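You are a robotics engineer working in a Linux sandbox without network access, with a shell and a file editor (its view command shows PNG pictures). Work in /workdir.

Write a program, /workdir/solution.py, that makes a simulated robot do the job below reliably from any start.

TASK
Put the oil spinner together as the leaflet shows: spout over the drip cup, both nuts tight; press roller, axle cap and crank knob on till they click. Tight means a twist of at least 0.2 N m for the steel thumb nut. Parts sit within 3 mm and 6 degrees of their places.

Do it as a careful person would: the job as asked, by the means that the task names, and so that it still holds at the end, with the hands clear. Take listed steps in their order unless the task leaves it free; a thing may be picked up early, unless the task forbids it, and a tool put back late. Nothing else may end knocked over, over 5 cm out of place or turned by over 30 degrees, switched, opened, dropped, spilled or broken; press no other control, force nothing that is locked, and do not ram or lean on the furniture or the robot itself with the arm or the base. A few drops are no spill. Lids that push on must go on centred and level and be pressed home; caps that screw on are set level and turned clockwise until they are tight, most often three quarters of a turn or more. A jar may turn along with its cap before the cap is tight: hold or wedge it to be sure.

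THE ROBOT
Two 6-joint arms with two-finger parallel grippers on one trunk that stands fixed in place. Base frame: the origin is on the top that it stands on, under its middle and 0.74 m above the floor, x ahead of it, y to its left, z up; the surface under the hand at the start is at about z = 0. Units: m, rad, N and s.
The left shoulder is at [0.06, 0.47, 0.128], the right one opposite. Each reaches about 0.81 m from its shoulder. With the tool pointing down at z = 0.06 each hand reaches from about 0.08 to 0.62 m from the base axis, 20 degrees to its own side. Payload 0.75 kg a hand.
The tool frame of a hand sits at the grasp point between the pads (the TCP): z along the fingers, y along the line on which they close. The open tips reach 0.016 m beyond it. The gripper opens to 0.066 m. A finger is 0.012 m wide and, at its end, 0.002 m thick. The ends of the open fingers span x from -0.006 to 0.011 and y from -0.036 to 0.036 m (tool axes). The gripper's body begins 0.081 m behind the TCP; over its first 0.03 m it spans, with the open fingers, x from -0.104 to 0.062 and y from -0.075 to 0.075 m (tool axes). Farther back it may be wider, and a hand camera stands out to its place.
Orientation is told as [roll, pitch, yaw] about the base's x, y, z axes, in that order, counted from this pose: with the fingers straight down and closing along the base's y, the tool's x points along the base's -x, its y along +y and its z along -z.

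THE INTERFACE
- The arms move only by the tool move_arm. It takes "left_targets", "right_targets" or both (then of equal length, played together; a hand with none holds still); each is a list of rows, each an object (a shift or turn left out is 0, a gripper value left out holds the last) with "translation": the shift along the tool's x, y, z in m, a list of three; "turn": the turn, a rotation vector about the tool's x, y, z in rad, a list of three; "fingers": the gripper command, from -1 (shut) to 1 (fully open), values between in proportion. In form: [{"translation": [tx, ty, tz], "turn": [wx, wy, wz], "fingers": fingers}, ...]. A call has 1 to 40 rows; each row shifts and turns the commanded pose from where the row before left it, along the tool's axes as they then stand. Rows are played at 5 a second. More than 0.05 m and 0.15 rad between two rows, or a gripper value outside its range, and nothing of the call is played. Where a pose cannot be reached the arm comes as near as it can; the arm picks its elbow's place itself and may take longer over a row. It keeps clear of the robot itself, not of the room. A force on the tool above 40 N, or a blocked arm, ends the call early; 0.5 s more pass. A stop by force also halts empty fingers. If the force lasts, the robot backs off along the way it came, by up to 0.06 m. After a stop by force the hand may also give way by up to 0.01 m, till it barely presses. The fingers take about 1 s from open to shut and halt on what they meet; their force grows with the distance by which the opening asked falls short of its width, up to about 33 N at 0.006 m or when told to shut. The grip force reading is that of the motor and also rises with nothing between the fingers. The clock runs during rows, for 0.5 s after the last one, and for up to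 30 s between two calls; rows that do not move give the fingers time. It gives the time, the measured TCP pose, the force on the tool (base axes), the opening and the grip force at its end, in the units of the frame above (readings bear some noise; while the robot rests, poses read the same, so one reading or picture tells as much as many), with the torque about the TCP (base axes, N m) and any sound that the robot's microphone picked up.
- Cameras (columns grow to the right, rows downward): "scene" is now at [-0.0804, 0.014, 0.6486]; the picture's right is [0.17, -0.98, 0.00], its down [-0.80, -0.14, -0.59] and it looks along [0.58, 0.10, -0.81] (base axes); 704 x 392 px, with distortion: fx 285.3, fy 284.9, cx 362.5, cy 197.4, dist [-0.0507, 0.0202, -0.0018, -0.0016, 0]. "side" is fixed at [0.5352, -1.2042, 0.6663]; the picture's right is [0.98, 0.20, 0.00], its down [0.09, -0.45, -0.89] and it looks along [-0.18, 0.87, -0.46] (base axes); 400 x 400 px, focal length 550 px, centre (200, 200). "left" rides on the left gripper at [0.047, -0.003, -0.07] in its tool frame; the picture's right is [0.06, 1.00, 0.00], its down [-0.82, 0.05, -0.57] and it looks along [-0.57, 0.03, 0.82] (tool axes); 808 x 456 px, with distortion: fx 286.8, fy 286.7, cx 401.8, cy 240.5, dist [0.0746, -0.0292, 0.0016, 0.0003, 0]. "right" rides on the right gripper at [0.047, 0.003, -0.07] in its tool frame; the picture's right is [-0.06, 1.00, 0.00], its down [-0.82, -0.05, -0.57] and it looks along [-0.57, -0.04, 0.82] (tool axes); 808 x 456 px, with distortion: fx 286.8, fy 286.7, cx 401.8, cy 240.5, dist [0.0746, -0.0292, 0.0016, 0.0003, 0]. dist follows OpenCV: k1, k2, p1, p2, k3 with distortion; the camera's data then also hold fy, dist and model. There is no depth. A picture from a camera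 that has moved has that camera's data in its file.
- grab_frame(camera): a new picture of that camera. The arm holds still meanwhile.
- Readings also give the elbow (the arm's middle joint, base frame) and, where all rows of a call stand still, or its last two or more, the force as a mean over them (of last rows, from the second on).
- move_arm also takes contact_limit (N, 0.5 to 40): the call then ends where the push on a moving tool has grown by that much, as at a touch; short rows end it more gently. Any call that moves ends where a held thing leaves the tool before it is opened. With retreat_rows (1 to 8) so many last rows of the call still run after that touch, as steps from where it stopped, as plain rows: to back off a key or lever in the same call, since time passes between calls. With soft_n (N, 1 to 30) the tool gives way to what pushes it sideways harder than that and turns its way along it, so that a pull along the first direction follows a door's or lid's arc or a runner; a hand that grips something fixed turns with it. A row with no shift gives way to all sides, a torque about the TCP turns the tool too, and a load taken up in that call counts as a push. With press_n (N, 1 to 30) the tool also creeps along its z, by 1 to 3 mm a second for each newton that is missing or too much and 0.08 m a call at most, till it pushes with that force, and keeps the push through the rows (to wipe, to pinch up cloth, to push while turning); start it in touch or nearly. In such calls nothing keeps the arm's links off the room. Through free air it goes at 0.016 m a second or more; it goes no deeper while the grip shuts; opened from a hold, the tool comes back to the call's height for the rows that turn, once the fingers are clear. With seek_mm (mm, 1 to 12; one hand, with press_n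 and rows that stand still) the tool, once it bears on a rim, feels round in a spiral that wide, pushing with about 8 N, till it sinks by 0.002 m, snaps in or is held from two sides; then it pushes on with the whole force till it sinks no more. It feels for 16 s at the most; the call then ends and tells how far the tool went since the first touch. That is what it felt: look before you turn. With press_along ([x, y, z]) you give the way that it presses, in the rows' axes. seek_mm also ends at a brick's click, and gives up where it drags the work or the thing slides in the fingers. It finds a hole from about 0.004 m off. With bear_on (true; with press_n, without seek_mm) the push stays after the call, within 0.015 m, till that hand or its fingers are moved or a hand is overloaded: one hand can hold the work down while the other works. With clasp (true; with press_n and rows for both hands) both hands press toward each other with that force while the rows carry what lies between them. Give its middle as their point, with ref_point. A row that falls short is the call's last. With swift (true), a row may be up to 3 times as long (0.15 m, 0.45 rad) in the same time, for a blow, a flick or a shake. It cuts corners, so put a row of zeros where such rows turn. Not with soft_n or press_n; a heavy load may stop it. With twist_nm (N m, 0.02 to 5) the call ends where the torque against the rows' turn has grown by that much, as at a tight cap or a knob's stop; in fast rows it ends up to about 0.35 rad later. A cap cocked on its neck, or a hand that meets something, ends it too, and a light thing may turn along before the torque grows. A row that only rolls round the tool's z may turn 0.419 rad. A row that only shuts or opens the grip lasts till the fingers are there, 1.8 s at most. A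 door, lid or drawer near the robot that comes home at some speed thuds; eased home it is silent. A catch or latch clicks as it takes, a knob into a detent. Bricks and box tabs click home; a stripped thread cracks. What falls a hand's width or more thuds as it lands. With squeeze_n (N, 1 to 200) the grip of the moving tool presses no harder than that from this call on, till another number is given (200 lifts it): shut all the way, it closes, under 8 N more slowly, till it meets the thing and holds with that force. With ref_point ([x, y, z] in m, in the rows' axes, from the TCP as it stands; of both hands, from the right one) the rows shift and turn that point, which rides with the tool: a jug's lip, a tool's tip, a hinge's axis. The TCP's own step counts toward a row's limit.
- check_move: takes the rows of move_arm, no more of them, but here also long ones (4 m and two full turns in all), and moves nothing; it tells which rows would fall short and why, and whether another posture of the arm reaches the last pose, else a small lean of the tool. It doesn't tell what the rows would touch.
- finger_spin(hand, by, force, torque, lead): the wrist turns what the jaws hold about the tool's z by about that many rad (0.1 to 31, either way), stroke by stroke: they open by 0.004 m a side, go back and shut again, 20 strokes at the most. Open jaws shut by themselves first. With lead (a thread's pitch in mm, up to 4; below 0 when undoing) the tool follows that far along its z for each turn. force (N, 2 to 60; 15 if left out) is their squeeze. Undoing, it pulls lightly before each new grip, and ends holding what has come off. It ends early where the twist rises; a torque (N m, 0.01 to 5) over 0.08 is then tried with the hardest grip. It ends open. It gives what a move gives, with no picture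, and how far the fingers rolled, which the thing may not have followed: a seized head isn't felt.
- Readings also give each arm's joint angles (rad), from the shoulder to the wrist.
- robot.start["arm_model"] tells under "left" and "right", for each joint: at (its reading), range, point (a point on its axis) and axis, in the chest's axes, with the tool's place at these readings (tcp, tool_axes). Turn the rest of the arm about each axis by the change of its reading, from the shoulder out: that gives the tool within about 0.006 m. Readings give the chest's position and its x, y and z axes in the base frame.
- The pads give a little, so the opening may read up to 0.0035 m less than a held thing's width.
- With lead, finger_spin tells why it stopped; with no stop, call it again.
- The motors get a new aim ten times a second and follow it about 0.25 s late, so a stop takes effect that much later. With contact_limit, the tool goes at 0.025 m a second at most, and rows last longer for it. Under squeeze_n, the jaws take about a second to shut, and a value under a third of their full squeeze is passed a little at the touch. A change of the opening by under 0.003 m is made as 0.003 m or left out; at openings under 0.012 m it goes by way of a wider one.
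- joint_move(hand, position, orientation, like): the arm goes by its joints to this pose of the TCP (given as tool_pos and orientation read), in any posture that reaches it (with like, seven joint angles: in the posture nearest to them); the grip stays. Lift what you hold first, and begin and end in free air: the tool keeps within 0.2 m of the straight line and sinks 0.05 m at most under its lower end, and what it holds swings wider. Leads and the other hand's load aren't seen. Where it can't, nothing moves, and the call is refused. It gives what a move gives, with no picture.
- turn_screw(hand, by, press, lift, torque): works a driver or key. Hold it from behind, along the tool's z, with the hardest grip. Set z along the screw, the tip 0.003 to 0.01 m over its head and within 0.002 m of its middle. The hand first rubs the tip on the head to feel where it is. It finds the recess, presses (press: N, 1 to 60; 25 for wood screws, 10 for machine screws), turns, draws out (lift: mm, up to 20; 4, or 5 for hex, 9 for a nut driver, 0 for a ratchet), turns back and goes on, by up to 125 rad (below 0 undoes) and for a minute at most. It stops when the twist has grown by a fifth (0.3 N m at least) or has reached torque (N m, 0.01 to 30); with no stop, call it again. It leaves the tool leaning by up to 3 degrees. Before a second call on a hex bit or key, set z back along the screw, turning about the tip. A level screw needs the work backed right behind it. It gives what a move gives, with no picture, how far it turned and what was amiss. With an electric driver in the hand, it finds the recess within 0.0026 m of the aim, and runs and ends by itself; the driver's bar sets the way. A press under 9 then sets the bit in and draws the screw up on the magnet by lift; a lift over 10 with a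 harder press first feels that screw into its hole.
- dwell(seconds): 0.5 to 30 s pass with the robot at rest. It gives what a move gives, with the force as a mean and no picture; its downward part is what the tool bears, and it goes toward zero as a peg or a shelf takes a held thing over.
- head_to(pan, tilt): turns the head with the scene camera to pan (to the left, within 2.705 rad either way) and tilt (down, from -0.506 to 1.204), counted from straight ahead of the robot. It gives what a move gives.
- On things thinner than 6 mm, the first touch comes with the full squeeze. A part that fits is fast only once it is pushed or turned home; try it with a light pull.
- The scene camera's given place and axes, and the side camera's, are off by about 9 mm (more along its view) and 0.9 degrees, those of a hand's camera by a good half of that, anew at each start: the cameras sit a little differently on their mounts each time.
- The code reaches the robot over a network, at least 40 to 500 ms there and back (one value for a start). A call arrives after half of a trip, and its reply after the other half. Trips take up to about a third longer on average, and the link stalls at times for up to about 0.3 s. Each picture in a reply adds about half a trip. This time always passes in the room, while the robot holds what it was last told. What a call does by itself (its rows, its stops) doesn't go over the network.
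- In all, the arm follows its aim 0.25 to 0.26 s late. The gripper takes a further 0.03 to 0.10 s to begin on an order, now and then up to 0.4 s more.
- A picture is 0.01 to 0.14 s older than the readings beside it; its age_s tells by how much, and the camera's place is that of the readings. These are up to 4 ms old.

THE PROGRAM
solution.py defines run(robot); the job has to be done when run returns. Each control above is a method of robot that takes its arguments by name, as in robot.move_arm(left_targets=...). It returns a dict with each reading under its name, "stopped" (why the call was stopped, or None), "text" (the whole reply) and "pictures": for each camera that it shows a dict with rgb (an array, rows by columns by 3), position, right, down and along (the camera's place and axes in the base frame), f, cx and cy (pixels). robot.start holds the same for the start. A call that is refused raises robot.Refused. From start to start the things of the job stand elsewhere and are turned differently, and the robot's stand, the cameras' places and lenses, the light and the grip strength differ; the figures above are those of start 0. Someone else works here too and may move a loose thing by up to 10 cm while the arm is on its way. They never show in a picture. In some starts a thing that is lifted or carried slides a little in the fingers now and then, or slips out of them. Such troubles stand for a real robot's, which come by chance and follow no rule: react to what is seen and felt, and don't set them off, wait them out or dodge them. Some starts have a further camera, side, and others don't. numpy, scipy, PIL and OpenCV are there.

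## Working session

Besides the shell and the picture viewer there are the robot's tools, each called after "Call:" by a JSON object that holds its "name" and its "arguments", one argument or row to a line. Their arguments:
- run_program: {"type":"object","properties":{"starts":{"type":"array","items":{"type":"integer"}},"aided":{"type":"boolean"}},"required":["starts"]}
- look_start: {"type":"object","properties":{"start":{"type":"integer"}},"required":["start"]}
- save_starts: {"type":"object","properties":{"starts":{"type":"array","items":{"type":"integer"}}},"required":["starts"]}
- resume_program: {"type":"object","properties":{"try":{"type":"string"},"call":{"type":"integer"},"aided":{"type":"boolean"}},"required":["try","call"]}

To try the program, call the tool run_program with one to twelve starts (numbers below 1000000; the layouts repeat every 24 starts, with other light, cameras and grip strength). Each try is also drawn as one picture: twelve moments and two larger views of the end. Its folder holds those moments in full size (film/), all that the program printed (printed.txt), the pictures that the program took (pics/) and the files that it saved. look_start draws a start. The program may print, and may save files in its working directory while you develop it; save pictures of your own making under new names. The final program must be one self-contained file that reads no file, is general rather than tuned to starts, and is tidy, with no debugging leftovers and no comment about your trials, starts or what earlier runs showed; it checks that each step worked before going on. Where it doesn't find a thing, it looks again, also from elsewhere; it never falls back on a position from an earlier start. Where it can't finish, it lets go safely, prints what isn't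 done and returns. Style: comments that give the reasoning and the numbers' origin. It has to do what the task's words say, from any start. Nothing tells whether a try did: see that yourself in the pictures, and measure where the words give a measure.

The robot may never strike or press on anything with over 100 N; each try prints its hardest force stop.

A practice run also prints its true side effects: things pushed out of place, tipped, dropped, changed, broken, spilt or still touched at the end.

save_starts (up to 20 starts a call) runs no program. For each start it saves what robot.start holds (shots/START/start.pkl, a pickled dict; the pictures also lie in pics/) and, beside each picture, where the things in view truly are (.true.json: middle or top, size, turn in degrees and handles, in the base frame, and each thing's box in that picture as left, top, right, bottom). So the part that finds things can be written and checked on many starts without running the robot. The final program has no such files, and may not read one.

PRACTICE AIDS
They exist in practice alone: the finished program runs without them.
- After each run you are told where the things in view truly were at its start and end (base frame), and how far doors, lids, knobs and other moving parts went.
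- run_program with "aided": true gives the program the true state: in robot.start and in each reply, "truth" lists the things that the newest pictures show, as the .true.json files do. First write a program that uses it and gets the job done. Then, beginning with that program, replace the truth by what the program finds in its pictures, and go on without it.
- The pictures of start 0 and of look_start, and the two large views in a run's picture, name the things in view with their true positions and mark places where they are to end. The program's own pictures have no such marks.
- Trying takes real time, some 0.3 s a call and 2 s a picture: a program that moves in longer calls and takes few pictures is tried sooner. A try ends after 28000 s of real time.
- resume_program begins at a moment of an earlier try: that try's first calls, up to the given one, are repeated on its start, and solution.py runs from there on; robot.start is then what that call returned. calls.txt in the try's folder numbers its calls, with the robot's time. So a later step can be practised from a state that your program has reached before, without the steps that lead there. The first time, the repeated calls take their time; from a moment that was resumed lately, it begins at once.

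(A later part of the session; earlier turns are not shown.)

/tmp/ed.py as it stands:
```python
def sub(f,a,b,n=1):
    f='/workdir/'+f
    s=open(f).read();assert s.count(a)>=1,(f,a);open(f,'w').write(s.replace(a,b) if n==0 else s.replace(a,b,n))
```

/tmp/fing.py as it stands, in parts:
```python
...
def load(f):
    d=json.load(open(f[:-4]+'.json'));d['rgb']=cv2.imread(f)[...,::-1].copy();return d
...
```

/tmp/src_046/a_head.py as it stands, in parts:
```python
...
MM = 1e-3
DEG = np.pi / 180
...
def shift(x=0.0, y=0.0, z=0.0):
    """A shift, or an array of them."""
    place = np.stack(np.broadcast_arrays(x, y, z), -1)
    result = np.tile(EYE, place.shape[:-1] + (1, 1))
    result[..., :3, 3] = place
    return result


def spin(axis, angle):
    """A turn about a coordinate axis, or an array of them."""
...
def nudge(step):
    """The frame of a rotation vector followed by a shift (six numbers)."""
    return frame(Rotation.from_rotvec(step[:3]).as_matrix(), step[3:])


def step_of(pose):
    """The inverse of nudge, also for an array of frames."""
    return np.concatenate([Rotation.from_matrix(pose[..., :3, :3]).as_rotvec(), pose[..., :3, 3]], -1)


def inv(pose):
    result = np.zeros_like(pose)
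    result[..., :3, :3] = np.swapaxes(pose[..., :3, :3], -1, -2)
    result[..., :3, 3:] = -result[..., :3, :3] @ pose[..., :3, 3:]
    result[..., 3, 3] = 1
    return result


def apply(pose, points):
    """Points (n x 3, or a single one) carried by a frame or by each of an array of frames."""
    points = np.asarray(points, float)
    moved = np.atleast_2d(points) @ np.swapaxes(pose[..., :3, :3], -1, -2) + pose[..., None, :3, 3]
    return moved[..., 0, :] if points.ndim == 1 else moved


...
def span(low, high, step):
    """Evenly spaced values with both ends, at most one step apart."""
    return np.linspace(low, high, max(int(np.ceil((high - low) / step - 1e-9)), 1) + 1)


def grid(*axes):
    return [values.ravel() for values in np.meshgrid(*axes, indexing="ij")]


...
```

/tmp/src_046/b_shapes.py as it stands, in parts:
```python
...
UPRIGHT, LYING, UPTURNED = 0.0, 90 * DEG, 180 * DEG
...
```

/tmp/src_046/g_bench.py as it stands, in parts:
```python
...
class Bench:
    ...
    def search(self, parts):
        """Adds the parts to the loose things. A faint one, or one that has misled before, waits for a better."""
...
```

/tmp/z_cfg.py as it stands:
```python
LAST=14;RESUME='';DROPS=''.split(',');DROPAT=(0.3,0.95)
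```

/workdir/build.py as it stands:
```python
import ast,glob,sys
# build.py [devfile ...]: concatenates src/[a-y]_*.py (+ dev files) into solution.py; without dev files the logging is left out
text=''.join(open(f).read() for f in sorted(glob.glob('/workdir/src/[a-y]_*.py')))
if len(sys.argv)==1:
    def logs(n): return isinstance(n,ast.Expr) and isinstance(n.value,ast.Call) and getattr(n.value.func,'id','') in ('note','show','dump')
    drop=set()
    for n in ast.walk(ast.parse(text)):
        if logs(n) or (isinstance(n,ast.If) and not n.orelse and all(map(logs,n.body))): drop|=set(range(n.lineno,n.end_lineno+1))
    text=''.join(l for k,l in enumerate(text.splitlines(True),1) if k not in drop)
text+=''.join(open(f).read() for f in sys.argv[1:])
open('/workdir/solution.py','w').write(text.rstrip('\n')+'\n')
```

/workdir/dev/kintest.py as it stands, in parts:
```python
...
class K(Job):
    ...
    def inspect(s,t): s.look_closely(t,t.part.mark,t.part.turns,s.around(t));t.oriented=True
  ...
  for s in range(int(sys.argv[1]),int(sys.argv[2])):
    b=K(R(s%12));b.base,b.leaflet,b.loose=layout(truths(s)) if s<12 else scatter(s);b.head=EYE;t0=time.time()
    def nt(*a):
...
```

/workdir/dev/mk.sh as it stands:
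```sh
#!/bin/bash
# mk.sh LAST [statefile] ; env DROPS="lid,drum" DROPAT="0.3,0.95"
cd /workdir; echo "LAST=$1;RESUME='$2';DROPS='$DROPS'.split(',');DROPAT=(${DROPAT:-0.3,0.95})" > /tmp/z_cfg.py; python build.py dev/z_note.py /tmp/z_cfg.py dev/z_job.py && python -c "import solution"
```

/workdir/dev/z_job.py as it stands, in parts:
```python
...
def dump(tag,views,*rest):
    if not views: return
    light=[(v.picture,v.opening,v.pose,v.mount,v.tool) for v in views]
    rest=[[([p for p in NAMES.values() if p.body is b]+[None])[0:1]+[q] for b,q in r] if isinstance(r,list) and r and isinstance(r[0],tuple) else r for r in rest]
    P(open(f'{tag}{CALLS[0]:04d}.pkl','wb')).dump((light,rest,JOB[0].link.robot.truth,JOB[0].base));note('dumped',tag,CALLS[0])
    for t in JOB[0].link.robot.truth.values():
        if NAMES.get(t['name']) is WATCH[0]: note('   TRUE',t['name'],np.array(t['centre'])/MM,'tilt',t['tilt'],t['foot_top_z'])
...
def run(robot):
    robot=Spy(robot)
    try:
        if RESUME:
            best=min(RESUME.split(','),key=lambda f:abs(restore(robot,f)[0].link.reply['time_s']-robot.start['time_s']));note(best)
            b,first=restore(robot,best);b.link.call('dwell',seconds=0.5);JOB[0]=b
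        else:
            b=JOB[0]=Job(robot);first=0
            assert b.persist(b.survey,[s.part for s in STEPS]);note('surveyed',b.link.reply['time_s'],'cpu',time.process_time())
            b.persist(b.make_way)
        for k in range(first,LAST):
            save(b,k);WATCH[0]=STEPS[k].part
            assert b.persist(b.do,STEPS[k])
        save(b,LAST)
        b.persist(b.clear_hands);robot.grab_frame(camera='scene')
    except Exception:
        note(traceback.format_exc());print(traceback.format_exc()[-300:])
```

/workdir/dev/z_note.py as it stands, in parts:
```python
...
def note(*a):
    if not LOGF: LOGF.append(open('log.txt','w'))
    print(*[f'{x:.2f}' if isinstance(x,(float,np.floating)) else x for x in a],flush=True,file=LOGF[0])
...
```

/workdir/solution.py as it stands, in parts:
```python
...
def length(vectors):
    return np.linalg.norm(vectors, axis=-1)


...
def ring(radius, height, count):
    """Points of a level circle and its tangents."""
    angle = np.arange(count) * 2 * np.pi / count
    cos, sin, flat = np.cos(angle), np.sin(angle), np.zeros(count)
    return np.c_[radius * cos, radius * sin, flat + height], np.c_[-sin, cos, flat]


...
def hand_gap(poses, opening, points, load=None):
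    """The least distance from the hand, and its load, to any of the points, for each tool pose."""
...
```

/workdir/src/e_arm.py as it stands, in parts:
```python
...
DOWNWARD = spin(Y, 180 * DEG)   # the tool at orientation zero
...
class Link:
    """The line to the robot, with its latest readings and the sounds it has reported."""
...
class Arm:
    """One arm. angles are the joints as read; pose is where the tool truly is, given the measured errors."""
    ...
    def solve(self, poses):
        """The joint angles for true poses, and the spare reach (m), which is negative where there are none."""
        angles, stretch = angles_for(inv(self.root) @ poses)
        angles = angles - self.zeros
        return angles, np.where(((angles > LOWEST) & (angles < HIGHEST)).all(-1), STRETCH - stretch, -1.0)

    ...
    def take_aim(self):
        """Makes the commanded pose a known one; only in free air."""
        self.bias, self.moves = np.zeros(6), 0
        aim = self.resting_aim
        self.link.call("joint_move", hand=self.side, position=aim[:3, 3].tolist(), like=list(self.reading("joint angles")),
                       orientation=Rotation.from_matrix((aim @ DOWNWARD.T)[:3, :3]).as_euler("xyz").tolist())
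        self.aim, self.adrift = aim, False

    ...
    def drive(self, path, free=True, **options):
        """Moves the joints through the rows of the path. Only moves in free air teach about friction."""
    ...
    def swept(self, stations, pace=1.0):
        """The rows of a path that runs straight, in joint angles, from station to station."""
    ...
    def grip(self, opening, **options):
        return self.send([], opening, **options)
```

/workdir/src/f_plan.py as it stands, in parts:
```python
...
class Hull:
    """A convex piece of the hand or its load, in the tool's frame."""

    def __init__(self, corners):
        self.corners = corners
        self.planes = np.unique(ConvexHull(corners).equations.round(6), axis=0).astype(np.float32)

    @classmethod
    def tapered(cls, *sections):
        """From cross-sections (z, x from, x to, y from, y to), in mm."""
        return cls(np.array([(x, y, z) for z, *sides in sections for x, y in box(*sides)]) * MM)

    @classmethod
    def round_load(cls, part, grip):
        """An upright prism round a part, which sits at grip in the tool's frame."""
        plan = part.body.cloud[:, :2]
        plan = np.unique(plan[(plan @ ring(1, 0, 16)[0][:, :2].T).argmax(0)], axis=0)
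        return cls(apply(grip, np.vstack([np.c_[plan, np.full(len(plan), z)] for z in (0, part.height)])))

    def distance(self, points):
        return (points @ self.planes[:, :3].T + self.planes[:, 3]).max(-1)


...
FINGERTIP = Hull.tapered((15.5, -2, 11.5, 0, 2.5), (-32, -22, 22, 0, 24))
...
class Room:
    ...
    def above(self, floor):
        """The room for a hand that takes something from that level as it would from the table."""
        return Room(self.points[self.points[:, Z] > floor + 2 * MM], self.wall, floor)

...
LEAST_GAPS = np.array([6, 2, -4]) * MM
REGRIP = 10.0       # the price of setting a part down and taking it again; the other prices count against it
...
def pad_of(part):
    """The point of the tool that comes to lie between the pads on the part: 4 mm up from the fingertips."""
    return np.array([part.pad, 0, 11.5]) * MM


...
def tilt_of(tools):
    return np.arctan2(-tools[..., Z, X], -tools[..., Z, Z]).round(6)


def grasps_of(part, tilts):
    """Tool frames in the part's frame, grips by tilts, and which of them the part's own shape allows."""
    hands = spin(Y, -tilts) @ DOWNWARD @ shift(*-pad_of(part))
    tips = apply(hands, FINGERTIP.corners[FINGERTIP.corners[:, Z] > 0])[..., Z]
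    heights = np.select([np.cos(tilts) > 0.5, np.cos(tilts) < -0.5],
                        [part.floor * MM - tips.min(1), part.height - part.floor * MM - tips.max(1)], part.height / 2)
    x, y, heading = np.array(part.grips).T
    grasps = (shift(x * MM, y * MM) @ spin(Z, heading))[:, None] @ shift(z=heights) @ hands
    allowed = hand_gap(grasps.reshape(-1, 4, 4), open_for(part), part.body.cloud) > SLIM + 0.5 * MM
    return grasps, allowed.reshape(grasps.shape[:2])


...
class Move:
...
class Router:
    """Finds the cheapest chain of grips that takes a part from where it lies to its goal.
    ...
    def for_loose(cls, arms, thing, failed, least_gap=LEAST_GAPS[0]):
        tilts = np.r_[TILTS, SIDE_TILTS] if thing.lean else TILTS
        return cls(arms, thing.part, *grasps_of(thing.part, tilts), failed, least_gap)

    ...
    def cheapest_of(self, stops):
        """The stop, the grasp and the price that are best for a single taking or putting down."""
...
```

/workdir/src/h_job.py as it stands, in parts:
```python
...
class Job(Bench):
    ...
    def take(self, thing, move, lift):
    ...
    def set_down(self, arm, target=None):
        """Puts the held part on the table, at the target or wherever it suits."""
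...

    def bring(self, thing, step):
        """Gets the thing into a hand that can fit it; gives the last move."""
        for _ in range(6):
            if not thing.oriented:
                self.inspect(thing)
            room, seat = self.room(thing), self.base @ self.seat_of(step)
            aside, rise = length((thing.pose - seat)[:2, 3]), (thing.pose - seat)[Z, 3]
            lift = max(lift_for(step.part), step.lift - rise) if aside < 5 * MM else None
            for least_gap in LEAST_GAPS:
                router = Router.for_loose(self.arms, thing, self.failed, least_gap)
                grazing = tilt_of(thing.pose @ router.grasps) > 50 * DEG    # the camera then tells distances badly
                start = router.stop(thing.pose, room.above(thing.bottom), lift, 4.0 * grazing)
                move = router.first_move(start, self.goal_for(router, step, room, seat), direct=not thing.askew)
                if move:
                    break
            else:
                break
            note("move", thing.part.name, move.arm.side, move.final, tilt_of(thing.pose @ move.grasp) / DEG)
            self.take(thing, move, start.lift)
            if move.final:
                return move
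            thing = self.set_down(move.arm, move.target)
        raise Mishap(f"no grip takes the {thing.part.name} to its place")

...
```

```bash
cd /workdir && python - <<'EOF'
import sys
sys.path.insert(0,'/tmp')
from ed import sub
sub('src/f_plan.py','''def grasps_of(part, tilts):
    """Tool frames in the part's frame, grips by tilts, and which of them the part's own shape allows."""
    hands = spin(Y, -tilts) @ DOWNWARD @ shift(*-pad_of(part))
    tips = apply(hands, FINGERTIP.corners[FINGERTIP.corners[:, Z] > 0])[..., Z]
    heights = np.select([np.cos(tilts) > 0.5, np.cos(tilts) < -0.5],
                        [part.floor * MM - tips.min(1), part.height - part.floor * MM - tips.max(1)], part.height / 2)
''','''def grasps_of(part, tilts, heights=None):
    """Tool frames in the part's frame, grips by tilts, and which of them the part's own shape allows."""
    hands = spin(Y, -tilts) @ DOWNWARD @ shift(*-pad_of(part))
    tips = apply(hands, FINGERTIP.corners[FINGERTIP.corners[:, Z] > 0])[..., Z]
    if heights is None:
        heights = np.select([np.cos(tilts) > 0.5, np.cos(tilts) < -0.5],
                            [part.floor * MM - tips.min(1), part.height - part.floor * MM - tips.max(1)], part.height / 2)
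''')
sub('src/f_plan.py','''    @classmethod
    def for_given(cls, arm, grasps, failed):
''','''    @classmethod
    def for_awkward(cls, arms, part, failed):
        """For a part on its side: grips at any tilt and out to its ends, where the pads still lie on it."""
        tilts, heights = grid(np.arange(0, 360, 4) * DEG, span(5 * MM, part.height - 5 * MM, 7 * MM))
        return cls(arms, part, *grasps_of(part, tilts, heights), failed, LEAST_GAPS[-1])

    @classmethod
    def for_given(cls, arm, grasps, failed):
''')
sub('src/h_job.py','''    def bring(self, thing, step):
        """Gets the thing into a hand that can fit it; gives the last move."""
        for _ in range(6):
            if not thing.oriented:
                self.inspect(thing)
''','''    def ease_out(self, thing):
        """Lifts a thing on its side to a better place if it lies too near something for the usual grips."""
        room, router = self.room(thing).above(thing.bottom), Router.for_loose(self.arms, thing, self.failed)
        usual = router.cheapest_of([router.stop(thing.pose, room)])[2]
        if usual > REGRIP:
            router = Router.for_awkward(self.arms, thing.part, self.failed)
            stop, grasp, price = router.cheapest_of([router.stop(thing.pose, room)])
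            note("awkward", thing.part.name, usual, price, tilt_of(thing.pose @ grasp) / DEG, apply(grasp, pad_of(thing.part)) / MM)
            if price < usual - 2:
                arm = self.arms[stop.prices.min((1, 2)).argmin()]
                self.take(thing, Move(arm, grasp, None, False), stop.lift)
                return self.set_down(arm)
        return thing

    def bring(self, thing, step):
        """Gets the thing into a hand that can fit it; gives the last move."""
        for _ in range(6):
            if not thing.oriented:
                self.inspect(thing)
            if thing.lean == LYING:
                thing = self.ease_out(thing)
''')
EOF
sed -i 's/R(s%12)/R(s%24)/; s/if s<12 else/if s<24 else/; s/        if a\[0\]==.GROWN.*/&\n        if a[0]=="awkward": b.txt+=f" (awk {a[2]:.1f} {a[3]:.1f} {a[4]:.0f} {a[5][2]:.0f})"/' dev/kintest.py
sed -i 's/^    def search(s,parts): raise Mishap(.search.)/    def search(s,parts): pass/' dev/kintest.py
dev/mk.sh 14; (python dev/kintest.py 0 12 > /tmp/kin_a.txt 2>&1 &) ; timeout 570 python dev/kintest.py 12 24 > /tmp/kin_b.txt 2>&1; sleep 20; cat /tmp/kin_a.txt /tmp/kin_b.txt | cut -c1-330
```

```text
0 13s [0.37 0.03] -88  nut:r22 || bush:r15 cup:r0 drum:l15 bask:l15 lid:l15 slee:l8 slee:r8 bar:r30 nut:l0 nut:r0 whee:r22 roll:r30 cap:r22 knob:l-35
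1 13s [0.29 0.  ] -90  || bush:r0 cup:r0 drum:l0 bask:l15 lid:l15 slee:r37 slee:r0 bar:r8 nut:l15 nut:l0 nut:r0 whee:r-10 roll:l30 cap:r0 knob:l-35
2 31s [0.38 0.05] -90  || bush:r-20 cup:r8 drum:l0 bask:l15 lid:l15 slee:r0 slee:l0 slee:r22 bar:r30 nut:l0 nut:r0 whee:r22 roll:r30 cap:r22 knob:l40 knob:r-35
3 16s [ 0.38 -0.05] -90  || bush:r0 cup:r0 drum:l37 (GROWN (11, 4, 4, 3)) bask:r15 lid:l30 slee:r37 slee:r0 bar:r22 nut:l0 nut:r0 whee:r8 roll:r30 cap:r0 knob:l-35
4 15s [0.28 0.05] -90  knob:l-0 || bush:r15 cup:r0 drum:l0 bask:l0 lid:l0 slee:l37 slee:r0 bar:r15 nut:r0 nut:l0 nut:r0 whee:r15 roll:r22 cap:r8 knob:l-35
5 21s [0.26 0.07] -20  || bush:r15 cup:r0 drum:l0 bask:l0 lid:l0 slee:r30 slee:r30 bar:r0 bar:l30 nut:r-10 nut:l0 nut:r37 whee:r30 roll:l15 cap:r30 knob:l-35
6 24s [0.38 0.03] -88  slee:l30 || bush:r15 cup:l0 drum:l0 bask:l22 lid:l22 slee:l0 slee:r8 bar:r30 nut:r0 nut:l0 nut:r0 whee:r30 roll:r30 cap:r22 knob:l25 knob:r-35
7 23s [0.25 0.03] 90  || bush:r15 cup:r22 drum:l0 bask:l0 lid:l0 slee:r0 slee:r45 bar:r8 nut:r0 nut:r15 nut:l0 whee:r30 roll:r15 cap:l22 knob:l-35
8 17s [0.38 0.03] -89  roll:r15 (GROWN (3, 3, 2, 2)) || bush:r15 cup:r0 drum:l0 bask:l15 lid:l15 slee:l8 slee:r8 bar:r30 nut:r0 nut:l0 nut:r0 whee:r22 roll:l15 cap:r22 knob:l-35
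9 21s [0.44 0.07] -82  || bush:l8 cup:l0 drum:l15 bask:l22 lid:l22 slee:l45 slee:r30 bar:r0 bar:l15 nut:r0 nut:l0 nut:r45 whee:r37 roll:r0 roll:l22 cap:l30 knob:l-0 knob:r-35
10 13s [0.38 0.02] 2  || bush:r-20 cup:r0 drum:l0 bask:l22 lid:l22 slee:r15 slee:r45 bar:r0 bar:l22 nut:r0 nut:l0 nut:r0 nut:l37 whee:r37 roll:r30 cap:l30 knob:l-35
11 12s [0.32 0.05] -90  knob:l-0 || bush:r-20 cup:r0 drum:l0 bask:l8 lid:l8 slee:l30 slee:r0 bar:r22 nut:r0 nut:l0 nut:r0 whee:r15 roll:r30 cap:r15 knob:l-35
12 15s [ 0.37 -0.02] -90  knob:l10 (GROWN (3, 25, 3, 5)) || bush:r8 cup:r0 drum:l0 bask:l30 lid:l22 slee:r37 slee:r0 bar:r15 nut:l0 nut:r0 whee:r8 roll:r22 cap:r8 knob:l-35
13 11s [0.42 0.06] -84  || bush:l8 cup:r15 drum:l0 bask:l22 lid:l15 slee:l30 slee:r22 bar:r45 nut:r-10 nut:l0 nut:r45 whee:r37 roll:r-40 cap:r30 knob:l-35
14 15s [0.29 0.09] -1  || bush:r-20 cup:r0 drum:l0 bask:l0 lid:l0 slee:r30 slee:r45 bar:r0 bar:l37 nut:r0 nut:l0 nut:r0 nut:l0 whee:r37 roll:r37 cap:r30 knob:l-35
15 21s [0.3 0. ] -123  || bush:r8 cup:r8 drum:l0 bask:l15 lid:l15 slee:r37 slee:r0 bar:r8 nut:r15 nut:l0 nut:r0 whee:r0 roll:r15 cap:r0 knob:l-0 knob:l-35
16 15s [0.32 0.05] -90  || bush:l0 cup:r0 drum:l0 bask:l8 lid:l8 slee:l45 slee:r0 bar:r22 nut:l0 nut:r0 (GROWN (4, 2, 1, 2)) whee:r45 roll:r30 cap:r15 knob:l-35
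17 29s [0.35 0.06] -82  nut:l22 || bush:r-20 cup:r0 drum:l0 bask:l8 lid:l8 slee:l22 slee:r22 bar:r30 nut:l0 nut:r0 whee:r22 roll:r30 cap:r22 knob:l25 knob:r-35
18 19s [0.32 0.05] -90  roll:l22 || bush:r15 cup:r0 drum:l0 bask:l8 lid:l8 slee:l30 slee:r0 bar:r22 nut:r22 nut:l0 nut:r0 whee:r22 roll:l15 cap:r30 (awk inf 5.1 34 5) knob:l34 knob:r-35
19 14s [0.43 0.06] -85  || bush:r-30 cup:r22 drum:l0 bask:l22 lid:l15 slee:l45 slee:r30 bar:r45 nut:r0 nut:l0 nut:r45 whee:r37 roll:r0 roll:l22 cap:r30 knob:l-35
20 24s [ 0.37 -0.04] -86  || bush:r8 cup:r0 drum:l22 bask:l30 lid:l30 slee:r37 slee:r0 bar:r-10 nut:r0 nut:l0 nut:r0 whee:r8 roll:r15 cap:r8 knob:l-0 knob:r-35
21 16s [0.29 0.1 ] 9  || bush:r-20 cup:r0 drum:l0 bask:l0 lid:l0 slee:l22 slee:r45 bar:r8 bar:l15 nut:r0 nut:l0 nut:r0 nut:l0 whee:l37 roll:l22 cap:r-40 knob:l10 knob:l-35
22 14s [ 0.34 -0.03] -179  || bush:r0 cup:l0 drum:l0 bask:l30 lid:l22 slee:r30 slee:r0 bar:r8 nut:r45 nut:r0 whee:r8 roll:r15 cap:r30 knob:l-35
23 14s [ 0.34 -0.05] -179  || bush:r0 cup:r22 drum:l30 bask:l30 lid:l30 slee:r30 slee:r0 bar:r0 nut:r45 nut:r0 whee:r0 roll:r30 cap:r-10 knob:l-35
```

```bash
cd /workdir && sed -i "s/b,first=restore(robot,best);/b,first=restore(robot,best);b.robot_cloud=ROBOT.surface(12*MM);/" dev/z_job.py && dev/mk.sh 14 /workdir/runs/049_start18/state13.pkl
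```

```text
(no output)
```

Call:
{"name": "resume_program", "arguments": {
  "try": "049_start18",
  "call": 612,
  "aided": true
}}

```text
start 18: the program ran to its end; ended at 1542 s after 125 calls; force stops 1, the hardest at 45 N; side effects: none; picture: runs/053_start18/film.png
truly, at the start (base frame, m): spinner base middle [0.284, 0.05, 0.084], turned -90.0 degrees; drip cup middle [0.389, -0.44, 0.014], turned -60.0 degrees; bearing bush middle [0.268, -0.334, 0.005], turned 95.0 degrees; spinner drum middle [0.484, 0.417, 0.04], turned -177.0 degrees; spinner basket middle [0.2, 0.293, 0.048], turned 178.0 degrees; spinner lid middle [0.295, 0.445, 0.011], turned -90.0 degrees; spacer sleeve middle [0.228, -0.149, 0.02], turned 89.0 degrees; spacer sleeve middle [0.101, -0.17, 0.02], turned -145.0 degrees; bridge bar middle [0.472, -0.336, 0.021], turned 173.0 degrees; hand wheel middle [0.31, -0.172, 0.013], turned -162.0 degrees; steel thumb nut middle [0.003, -0.111, 0.007], turned 0.0 degrees; steel thumb nut middle [0.015, -0.308, 0.007], turned -170.0 degrees; drive roller middle [0.428, -0.028, 0.009], turned -93.0 degrees; axle cap middle [0.134, -0.349, 0.007], turned 44.0 degrees; crank knob middle [0.107, 0.362, 0.009], turned 66.0 degrees; oil spinner leaflet middle [0.555, 0.023, 0.133], turned -90.0 degrees
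truly, at the end (base frame, m): spinner base middle [0.285, 0.05, 0.084], turned -90.0 degrees; drip cup middle [0.218, 0.05, 0.028], turned -60.0 degrees; bearing bush middle [0.326, 0.05, 0.071], turned 164.0 degrees; spinner drum middle [0.312, 0.05, 0.09], turned -89.0 degrees; spinner basket middle [0.325, 0.051, 0.124], turned 161.0 degrees; spinner lid middle [0.326, 0.05, 0.135], turned -124.0 degrees; spacer sleeve middle [0.325, 0.162, 0.128], turned 105.0 degrees; spacer sleeve middle [0.325, -0.062, 0.128], turned 168.0 degrees; bridge bar middle [0.326, 0.051, 0.168], turned -90.0 degrees; hand wheel middle [0.327, -0.001, 0.17], turned -90.0 degrees; steel thumb nut middle [0.325, 0.162, 0.165], turned -147.0 degrees; steel thumb nut middle [0.326, -0.062, 0.165], turned -92.0 degrees; drive roller middle [0.325, 0.051, 0.168], turned 41.0 degrees; axle cap middle [0.326, 0.0, 0.187], turned -91.0 degrees; crank knob middle [0.327, -0.03, 0.187], turned -61.0 degrees
Trouble: the hand does not get to the crank knob.
Trouble: stopped in row 10 (left hand): the force on the tool passed its limit at 45 N (the readings are from after the stop); the commanded pose is now the measured one.
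Trouble: the crank knob could not be stood up.
```

```bash
cd /workdir; grep -v "^ rest" runs/053_start18/log.txt | cut -c1-230 | head -120
```

```text
/workdir/runs/049_start18/state13.pkl
==== step 13 call 613 time 1264.10 cpu 1.39
orient hand wheel [0.78] -0.27
wheel True [-0.    0.   -0.23  0.26  0.03 -0.98]
measure crank knob 0.84 [-0.67 -1.61 -0.04]
      [v0618_000]
   hole [1. 0.]
orient crank knob [1.] 0.00
awkward crank knob inf 5.17 34.00 [0. 0. 5.]
   >> 619 move_arm left hand out of reach, approached as far as the arm can: row 6 (row 6: the arm would meet the robot's body; short by 0.008 m and 0.122 rad)
measure crank knob 0.91 [ 0.13  0.46 -0.04]
      [v0620_001]
   hole [1. 0.]
   >> 621 move_arm left hand out of reach, approached as far as the arm can: row 5 (row 5: the arm would meet the robot's body; short by 0.004 m and 0.017 rad)
measure crank knob 0.85 [-0.21 -0.38 -0.04]
      [v0622_002]
   hole [1. 0.]
   >> 623 move_arm left hand out of reach, approached as far as the arm can: row 1 (row 1: the arm would meet the robot's body; short by 0.033 m and 0.14 rad)
   >> 624 move_arm left hand out of reach, approached as far as the arm can: row 1 (row 1: the arm would meet the robot's body; short by 0.033 m and 0.14 rad)
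   >> 625 move_arm left hand out of reach, approached as far as the arm can: row 1 (row 1: the arm would meet the robot's body; short by 0.029 m and 0.14 rad)
   >> 626 move_arm left hand out of reach, approached as far as the arm can: row 1 (row 1: the arm would meet the robot's body; short by 0.032 m and 0.14 rad)
      settle 4 [ -1.12  -4.96   6.25   2.35   4.43 -25.69] [ -89.71  -86.24  132.53   10.21   75.33 -154.63] [-0.74  1.3   1.07  1.3  -1.3  -1.3 ] [-0.5, -1.5, 5.6]
   >> 627 move_arm left hand out of reach, approached as far as the arm can: row 1 (row 1: the arm would meet the robot's body; short by 0.031 m and 0.14 rad)
      settle 5 [ -1.12  -4.97   6.25   2.35   4.23 -25.59] [ -89.71  -86.25  132.57   10.21   75.3  -154.64] [-0.87  1.3   1.3   1.3  -1.3  -1.3 ] [-0.1, 0.4, 5.1]
   >> 628 move_arm left hand out of reach, approached as far as the arm can: row 1 (row 1: the arm would meet the robot's body; short by 0.032 m and 0.14 rad)
      settle 6 [ -1.12  -4.97   6.25   2.35   4.13 -25.49] [ -89.71  -86.25  132.6    10.21   75.27 -154.64] [-1.   1.3  1.3  1.3 -1.3 -1.3] [-0.6, 0.1, 5.3]
MISHAP the hand does not get to the crank knob 
spot 0.65 0.65
base 0.65 461 [-0.03  0.23 -0.11 -0.4 ] 0.28
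orient hand wheel [0.69] 0.30
wheel True [-0.    0.   -1.34  0.03  0.32 -0.62]
awkward crank knob inf 5.74 -38.00 [0. 0. 5.]
   >> 643 move_arm left hand out of reach, approached as far as the arm can: row 18 (row 18: the arm would meet the robot's body; short by 0.007 m and 0.052 rad)
measure crank knob 0.69 [ 0.12 -0.72 -0.02]
      [v0644_003]
   hole [0. 0.]
   >> 645 move_arm left hand out of reach, approached as far as the arm can: row 4 (row 4: the arm would meet the robot's body; short by 0.013 m and 0.017 rad)
measure crank knob 0.59 [-0.19  0.16 -0.13]
      [v0646_004]
   hole [0. 0.]
      settle 4 [-0.22  0.08  0.3  -0.05 -0.78  1.71] [-92.04 -75.35 132.08  11.77  70.28  12.89] [-0.31 -0.41  0.28  0.04 -0.3   0.2 ] [0.0, -8.6, -5.6]
gripped crank knob 16.80 33.00
      T [-312. -219.    9.] tilt 90 yaw 78.00 [0.0, 0.018] B [0.285, 0.05] -90.00  inhand err [-0.69  0.82  0.26]
grip crank knob 0.90 109 [-0.02 -0.15  0.14 -0.61  0.11 -0.13] free 0.94 [-0.15 -0.6   0.16  0.11 -0.06 -0.21]
      [v0652_005]
      T [-187. -238.   58.] tilt 118 yaw 222.00 [0.039, 0.077] B [0.285, 0.05] -90.00  inhand err [-1.05 -0.13 -5.82]
   wide 0.30 1.00 [ -0.68 -27.6    0.53  -1.77  -0.02   0.76]
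slip? crank knob 1.00 12.96 [ -0.68 -27.6    0.53  -1.77  -0.02   0.76] 15.90 votes 108 106 11 59
SLIPPED
   >> 657 move_arm stopped in row 10 (left hand): the force on the tool passed its limit at 45 N (the readings are from after the stop)
MISHAP stopped in row 10 (left hand): the force on the tool passed its limit at 45 N (the readings are from after the stop); the commanded pose is now the measured one 
MISHAP the crank knob could not be stood up 
spot 0.66 0.66
base 0.64 453 [-0.05  0.11 -0.14 -0.3 ] 0.26
dumped hunt 682
   TRUE crank knob [384. 384.   9.] tilt 90 [-0.003, 0.021]
      rest 0.69 [386.8  385.61   8.25] 89.54 0.00 [0.49 0.69 0.59 0.61 0.78]
      rest 0.80 [386.74 385.68   8.64] 90.00 0.08 [0.57 0.67 0.69 0.67 0.81]
      rest 0.68 [386.84 385.64   8.28] 89.27 0.00 [0.57 0.71 0.58 0.66 0.67]
      rest 0.78 [386.79 385.68   8.88] 90.00 0.08 [0.62 0.67 0.72 0.63 0.72]
      rest 0.87 [386.03 385.82   8.34] 88.30 0.00 [0.67 0.81 0.86 0.89 0.86]
      rest 0.94 [386.19 385.78   8.31] 90.00 0.08 [0.7  0.82 0.85 0.85 0.89]
      rest 0.71 [386.75 385.63   8.25] 89.36 0.00 [0.49 0.69 0.59 0.65 0.78]
      rest 0.79 [386.71 385.68   8.64] 90.00 0.08 [0.54 0.67 0.69 0.65 0.78]
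      rest 0.66 [386.85 385.62   8.28] 89.45 0.00 [0.6  0.69 0.61 0.64 0.65]
      rest 0.78 [386.82 385.68   8.88] 90.00 0.08 [0.62 0.67 0.72 0.63 0.72]
      rest 0.69 [386.75 385.69   8.3 ] 89.85 0.00 [0.57 0.67 0.67 0.61 0.73]
      rest 0.79 [386.74 385.72   8.59] 90.00 0.08 [0.62 0.67 0.75 0.59 0.71]
      rest 0.67 [386.81 385.64   8.3 ] 89.37 0.00 [0.6  0.71 0.61 0.64 0.65]
      rest 0.77 [386.78 385.69   8.88] 90.00 0.08 [0.62 0.67 0.69 0.63 0.7 ]
      rest 0.70 [386.82 385.61   8.23] 89.46 0.00 [0.51 0.69 0.59 0.65 0.75]
      rest 0.80 [386.78 385.66   8.64] 90.00 0.08 [0.54 0.67 0.69 0.63 0.8 ]
      rest 0.68 [386.75 385.7    8.34] 89.95 0.00 [0.51 0.65 0.7  0.61 0.71]
      rest 0.75 [386.72 385.73   8.59] 90.00 0.08 [0.62 0.65 0.7  0.61 0.68]
      rest 0.88 [386.05 385.82   8.34] 88.39 0.00 [0.73 0.81 0.86 0.93 0.86]
      rest 0.93 [386.2  385.78   8.31] 90.00 0.08 [0.7  0.79 0.82 0.85 0.89]
      rest 0.88 [386.02 385.83   8.35] 88.28 0.00 [0.73 0.81 0.86 0.91 0.86]
      rest 0.94 [386.19 385.78   8.31] 90.00 0.08 [0.7  0.82 0.85 0.85 0.89]
      rest 0.88 [386.04 385.81   8.33] 88.34 0.00 [0.7  0.81 0.86 0.91 0.89]
      rest 0.94 [386.18 385.77   8.31] 90.00 0.08 [0.7  0.79 0.83 0.85 0.91]
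      rest 0.70 [386.73 385.68   8.32] 89.88 0.00 [0.57 0.67 0.72 0.63 0.71]
      rest 0.75 [386.73 385.72   8.59] 90.00 0.08 [0.62 0.65 0.7  0.61 0.68]
      rest 0.69 [386.8  385.61   8.2 ] 88.99 0.00 [0.54 0.71 0.61 0.67 0.68]
      rest 0.80 [386.73 385.65   8.64] 90.00 0.08 [0.6  0.73 0.69 0.65 0.73]
      rest 0.70 [386.84 385.61   8.24] 89.56 0.00 [0.54 0.69 0.59 0.61 0.8 ]
      rest 0.80 [386.81 385.65   8.63] 90.00 0.08 [0.54 0.67 0.69 0.61 0.8 ]
      rest 0.67 [386.86 385.64   8.31] 89.72 0.00 [0.62 0.67 0.66 0.65 0.67]
      rest 0.77 [386.83 385.69   8.88] 90.00 0.08 [0.62 0.67 0.69 0.63 0.7 ]
      rest 0.69 [386.78 385.63   8.24] 89.22 0.00 [0.49 0.69 0.56 0.63 0.75]
      rest 0.80 [386.72 385.69   8.65] 90.00 0.08 [0.54 0.69 0.69 0.63 0.78]
      rest 0.39 [387.42 387.85   8.28] 88.21 0.00 [0.32 0.37 0.36 0.26 0.44]
      rest 0.50 [387.37 387.96   8.65] 90.00 0.08 [0.32 0.36 0.44 0.27 0.45]
      rest 0.68 [386.8  385.59   8.17] 88.66 0.00 [0.57 0.71 0.61 0.65 0.67]
      rest 0.81 [386.74 385.63   8.64] 90.00 0.08 [0.6  0.73 0.72 0.65 0.75]
      rest 0.69 [386.8  385.6    8.15] 88.53 0.00 [0.51 0.76 0.58 0.65 0.67]
      rest 0.81 [386.72 385.63   8.64] 90.00 0.08 [0.6  0.73 0.69 0.65 0.75]
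sighted crank knob 0.94 [0.39 0.39 0.01] 90.00 False
orient hand wheel [0.77] 0.21
wheel True [ 0.    0.    0.3   0.3   0.18 -0.5 ]
measure crank knob 0.81 [ 0.88  0.39 -0.02]
      [v0686_006]
   hole [ 0. -1.]
orient crank knob [0.] -1.00
chain crank knob 17.85 [('left', np.int64(25)), ('right', np.int64(27))]
move crank knob left False -0.00
measure crank knob 0.80 [-0.33 -0.03  0.02]
      [v0688_007]
   hole [0. 0.]
measure crank knob 0.67 [0.38 0.02 0.02]
      [v0690_008]
   hole [ 0. -1.]
gripped crank knob 16.50 33.10
      T [-334.   57.    9.] tilt 90 yaw -8.00 [-0.003, 0.02] B [0.285, 0.05] -90.00  inhand err [-3.26  1.17  0.57]
grip crank knob 0.59 93 [-0.    0.04  0.19  0.5  -0.05  0.35] free 0.71 [ 0.02  2.36  0.31  0.17  0.02 -0.56]
      [v0692_009]
      T [ -71. -238.   64.] tilt 90 yaw 150.00 [0.052, 0.076] B [0.285, 0.05] -90.00  inhand err [-0.37  0.32  0.4 ]
slip? crank knob 0.67 0.81 [ 0.   -2.28 -0.14 -0.33  0.03  0.68] 16.50 votes 93 0 0 0
measure crank knob 0.69 [-3.18 -5.65 -0.06]
      [v0701_010]
   hole [0. 0.]
```

```bash
cd /workdir && cat > /tmp/b8.py <<'EOF'
import sys,re
sys.path.insert(0,'/workdir')
from solution import *
from scipy.optimize import minimize
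out=pickle.load(open('runs/050_start18/probe.pkl','rb'))+pickle.load(open('runs/051_start18/probe.pkl','rb'))
out=[(g,t) for g,t in out if 'joint' not in t and 'REFUSED' not in t]
G=np.array([g for g,_ in out]);ok=np.array([t=='every row is in reach' for _,t in out])
def seg(p,z0,z1):
    return np.hypot(length(p[...,:2]-[0.06,0.47]),p[...,2]-np.clip(p[...,2],z0,z1))
def margin(v,kind):
    z0,z1,Rt,zt,xt,yt,zr,xr,yr,Rr=v*MM
    s=np.linspace(0,1,12)[:,None];m=[]
    for side in(-1,1):
        pts=(1-s)*[xt,side*yt,zt]+s*[xr,side*yr,zr]
        m.append((seg(apply(G,pts),z0,z1 if kind else z0)-((1-s)*Rt+s*Rr)[:,0]).min(1))
    return np.min(m,0)/MM
for kind in (0,1):
  for zc in (30,60):
    f=lambda v:np.logaddexp(0,-(2*ok-1)*margin(v,kind)/2).clip(0,4).sum()
    r=minimize(f,[zc,zc+20,115,5,0,16,-80,0,30,125],method='Powell',options=dict(maxfev=6000))
    print(kind,r.x.round(0),r.fun,((margin(r.x,kind)>0)!=ok).sum())
from solution import ring
def sphere(R,zc):
    return np.vstack([ring(np.sqrt(max(R*R-(z-zc)**2,0)),z,60)[0] for z in span(0,zc+R,0.01)])+[0.06,0.47,0]
res=[]
for R in (0.095,0.1,0.105,0.11,0.115,0.12):
    for zc in (0.01,0.02,0.03,0.04,0.05,0.06):
        g=hand_gap(G,0.032,sphere(R,zc));res.append((int(((g>0)!=ok).sum()),int(((g>0)&~ok).sum()),R,zc))
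print(sorted(res)[:6])
EOF
python /tmp/b8.py
```

```text
0 [  69.   50.  119.   -1.    4.   25. -121.   -6.   16.  163.] 95.04647545702215 40
0 [  69.   80.  120.   -3.    3.   25. -122.   -6.   16.  164.] 95.08014762797796 40
1 [ 79. 397. 119.  10.   3.  23. -58.   0.  19. 142.] 135.13071650228636 52
1 [ 105.   69.   95.   67.    8.   26. -117.   -5.   19.  161.] 95.80330529479352 39
[(94, 40, 0.11, 0.05), (95, 31, 0.115, 0.04), (96, 48, 0.115, 0.03), (97, 54, 0.11, 0.04), (98, 14, 0.115, 0.05), (100, 25, 0.11, 0.06)]
```

```bash
cd /workdir && cat > dev/z_probe.py <<'EOF'

def run(robot):
    link=Link(robot);arm=Arm(link,'left');other=Arm(link,'right')
    for a in (arm,other):
        a.take_aim();a.drive(a.swept([a.angles,a.solve(a.root@shift(0.2,0,0.19)@DOWNWARD)[0]]))
    arm.grip(32*MM)
    out=[];b0=-66*DEG;od=np.array([np.cos(b0),np.sin(b0),0])
    for head in (0,45,90,135,160):
        q=arm.solve(shift(*(np.array([0.06,0.47,0.16])+0.2*od))@spin(Z,b0+head*DEG)@DOWNWARD)[0]
        arm.drive(arm.swept([arm.angles,q]))
        for lean in (0,15,30,38,48):
            for z in (0.008,0.025,0.045,0.065,0.09,0.12,0.16):
                goal=shift(*(np.array([0.06,0.47,z])+0.2*od))@nudge(np.r_[lean*DEG*np.cross([0,0,1],od),0,0,0])@spin(Z,b0+head*DEG)@DOWNWARD@shift(-0.004,0,-0.0115)
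                st=step_of(inv(arm.aim)@goal);inw=goal[:3,:3].T@(-0.15*od)
                txt=robot.check_move(left_targets=[{'translation':st[3:].tolist(),'turn':st[:3].tolist()},{'translation':inw.tolist()}])['text']
                out.append((head,lean,z,goal,txt))
    pickle.dump(out,open('probe.pkl','wb'))
EOF
python build.py dev/z_note.py dev/z_probe.py
```

```text
(no output)
```

Call:
{"name": "run_program", "arguments": {
  "starts": [18],
  "aided": true
}}

```text
start 18: the program ran to its end; ended at 78 s after 185 calls; force stops 0; side effects: none; picture: runs/054_start18/film.png
truly, at the start (base frame, m): spinner base middle [0.284, 0.05, 0.084], turned -90.0 degrees; drip cup middle [0.389, -0.44, 0.014], turned -60.0 degrees; bearing bush middle [0.268, -0.334, 0.005], turned 95.0 degrees; spinner drum middle [0.484, 0.417, 0.04], turned -177.0 degrees; spinner basket middle [0.2, 0.293, 0.048], turned 178.0 degrees; spinner lid middle [0.295, 0.445, 0.011], turned -90.0 degrees; spacer sleeve middle [0.228, -0.149, 0.02], turned 89.0 degrees; spacer sleeve middle [0.101, -0.17, 0.02], turned -145.0 degrees; bridge bar middle [0.472, -0.336, 0.021], turned 173.0 degrees; hand wheel middle [0.31, -0.172, 0.013], turned -162.0 degrees; steel thumb nut middle [0.003, -0.111, 0.007], turned 0.0 degrees; steel thumb nut middle [0.015, -0.308, 0.007], turned -170.0 degrees; drive roller middle [0.428, -0.028, 0.009], turned -93.0 degrees; axle cap middle [0.134, -0.349, 0.007], turned 44.0 degrees; crank knob middle [0.107, 0.362, 0.009], turned 66.0 degrees; oil spinner leaflet middle [0.555, 0.023, 0.133], turned -90.0 degrees
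truly, at the end (base frame, m): spinner base middle [0.284, 0.05, 0.084], turned -90.0 degrees; drip cup middle [0.389, -0.44, 0.014], turned -60.0 degrees; bearing bush middle [0.268, -0.334, 0.005], turned 95.0 degrees; spinner drum middle [0.484, 0.417, 0.04], turned -177.0 degrees; spinner basket middle [0.2, 0.293, 0.048], turned 178.0 degrees; spinner lid middle [0.295, 0.445, 0.011], turned -90.0 degrees; spacer sleeve middle [0.228, -0.149, 0.02], turned 89.0 degrees; spacer sleeve middle [0.101, -0.17, 0.02], turned -145.0 degrees; bridge bar middle [0.472, -0.336, 0.021], turned 173.0 degrees; hand wheel middle [0.31, -0.172, 0.013], turned -162.0 degrees; steel thumb nut middle [0.003, -0.111, 0.007], turned 0.0 degrees; steel thumb nut middle [0.015, -0.308, 0.007], turned -170.0 degrees; drive roller middle [0.428, -0.028, 0.009], turned -93.0 degrees; axle cap middle [0.134, -0.349, 0.007], turned 44.0 degrees; crank knob middle [0.107, 0.362, 0.009], turned 66.0 degrees
```

```bash
cd /workdir && cat > /tmp/b9.py <<'EOF'
import pickle,re,glob
out=pickle.load(open(sorted(glob.glob('/workdir/runs/*/probe.pkl'))[-1],'rb'))
print(out[0][4]);line=''
for head,lean,z,goal,t in out:
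    m=re.search(r'row (\d): (\w+ \w+).*?short by ([\d.]+) m',t)
    line+='    -' if not m else f' {"" if m[1]=="2" else "!"}{"" if "arm" in m[2] else "J"}{50+float(m[3])*1000:.0f}'.rjust(6)
    if z==0.16: print(head,lean,line);line=''
EOF
python /tmp/b9.py
```

```text
left hand would fall short: row 2 (row 2: the arm would meet the robot's body; short by 0.082 m and 0.0 rad; no clear posture reaches the last pose from here)
0 0    132   131   121   120   114    63    -
0 15    115   114   116   115   108    61    -
0 30    105   111   116   116   109    61    -
0 38    103   113   118   118   111    61    -
0 48    101   114   121   121   114    60    -
45 0    155   154   144   136   122    70    -
45 15    137   135   131   129   102    66    -
45 30    123   124   126   126    95    59    -
45 38    119   124   126   126    98    60    -
45 48    119   127   127   127   101    60    -
90 0    155   149   145   138   126    76    -
90 15    136   136   133   132   111    69    -
90 30    123   123   125   125    97    60    -
90 38    121   124   126   128   102    55    -
90 48    120   127   127   128   104    58    -
135 0    152   150   142   132   117    73    -
135 15    135   132   127   123   112    69    -
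135 30    118   119   121   121   108    62    -
135 38    115   118   119   121   108    60    -
135 48    114   121   121   121   113    57    -
160 0    158   141   134   123   109    69    -
160 15    124   123   119   114   110    67    -
160 30    110   111   113   113   111    62    -
160 38    106   110   115   115   111    61    -
160 48    104   111   117   117   114    60    -
```

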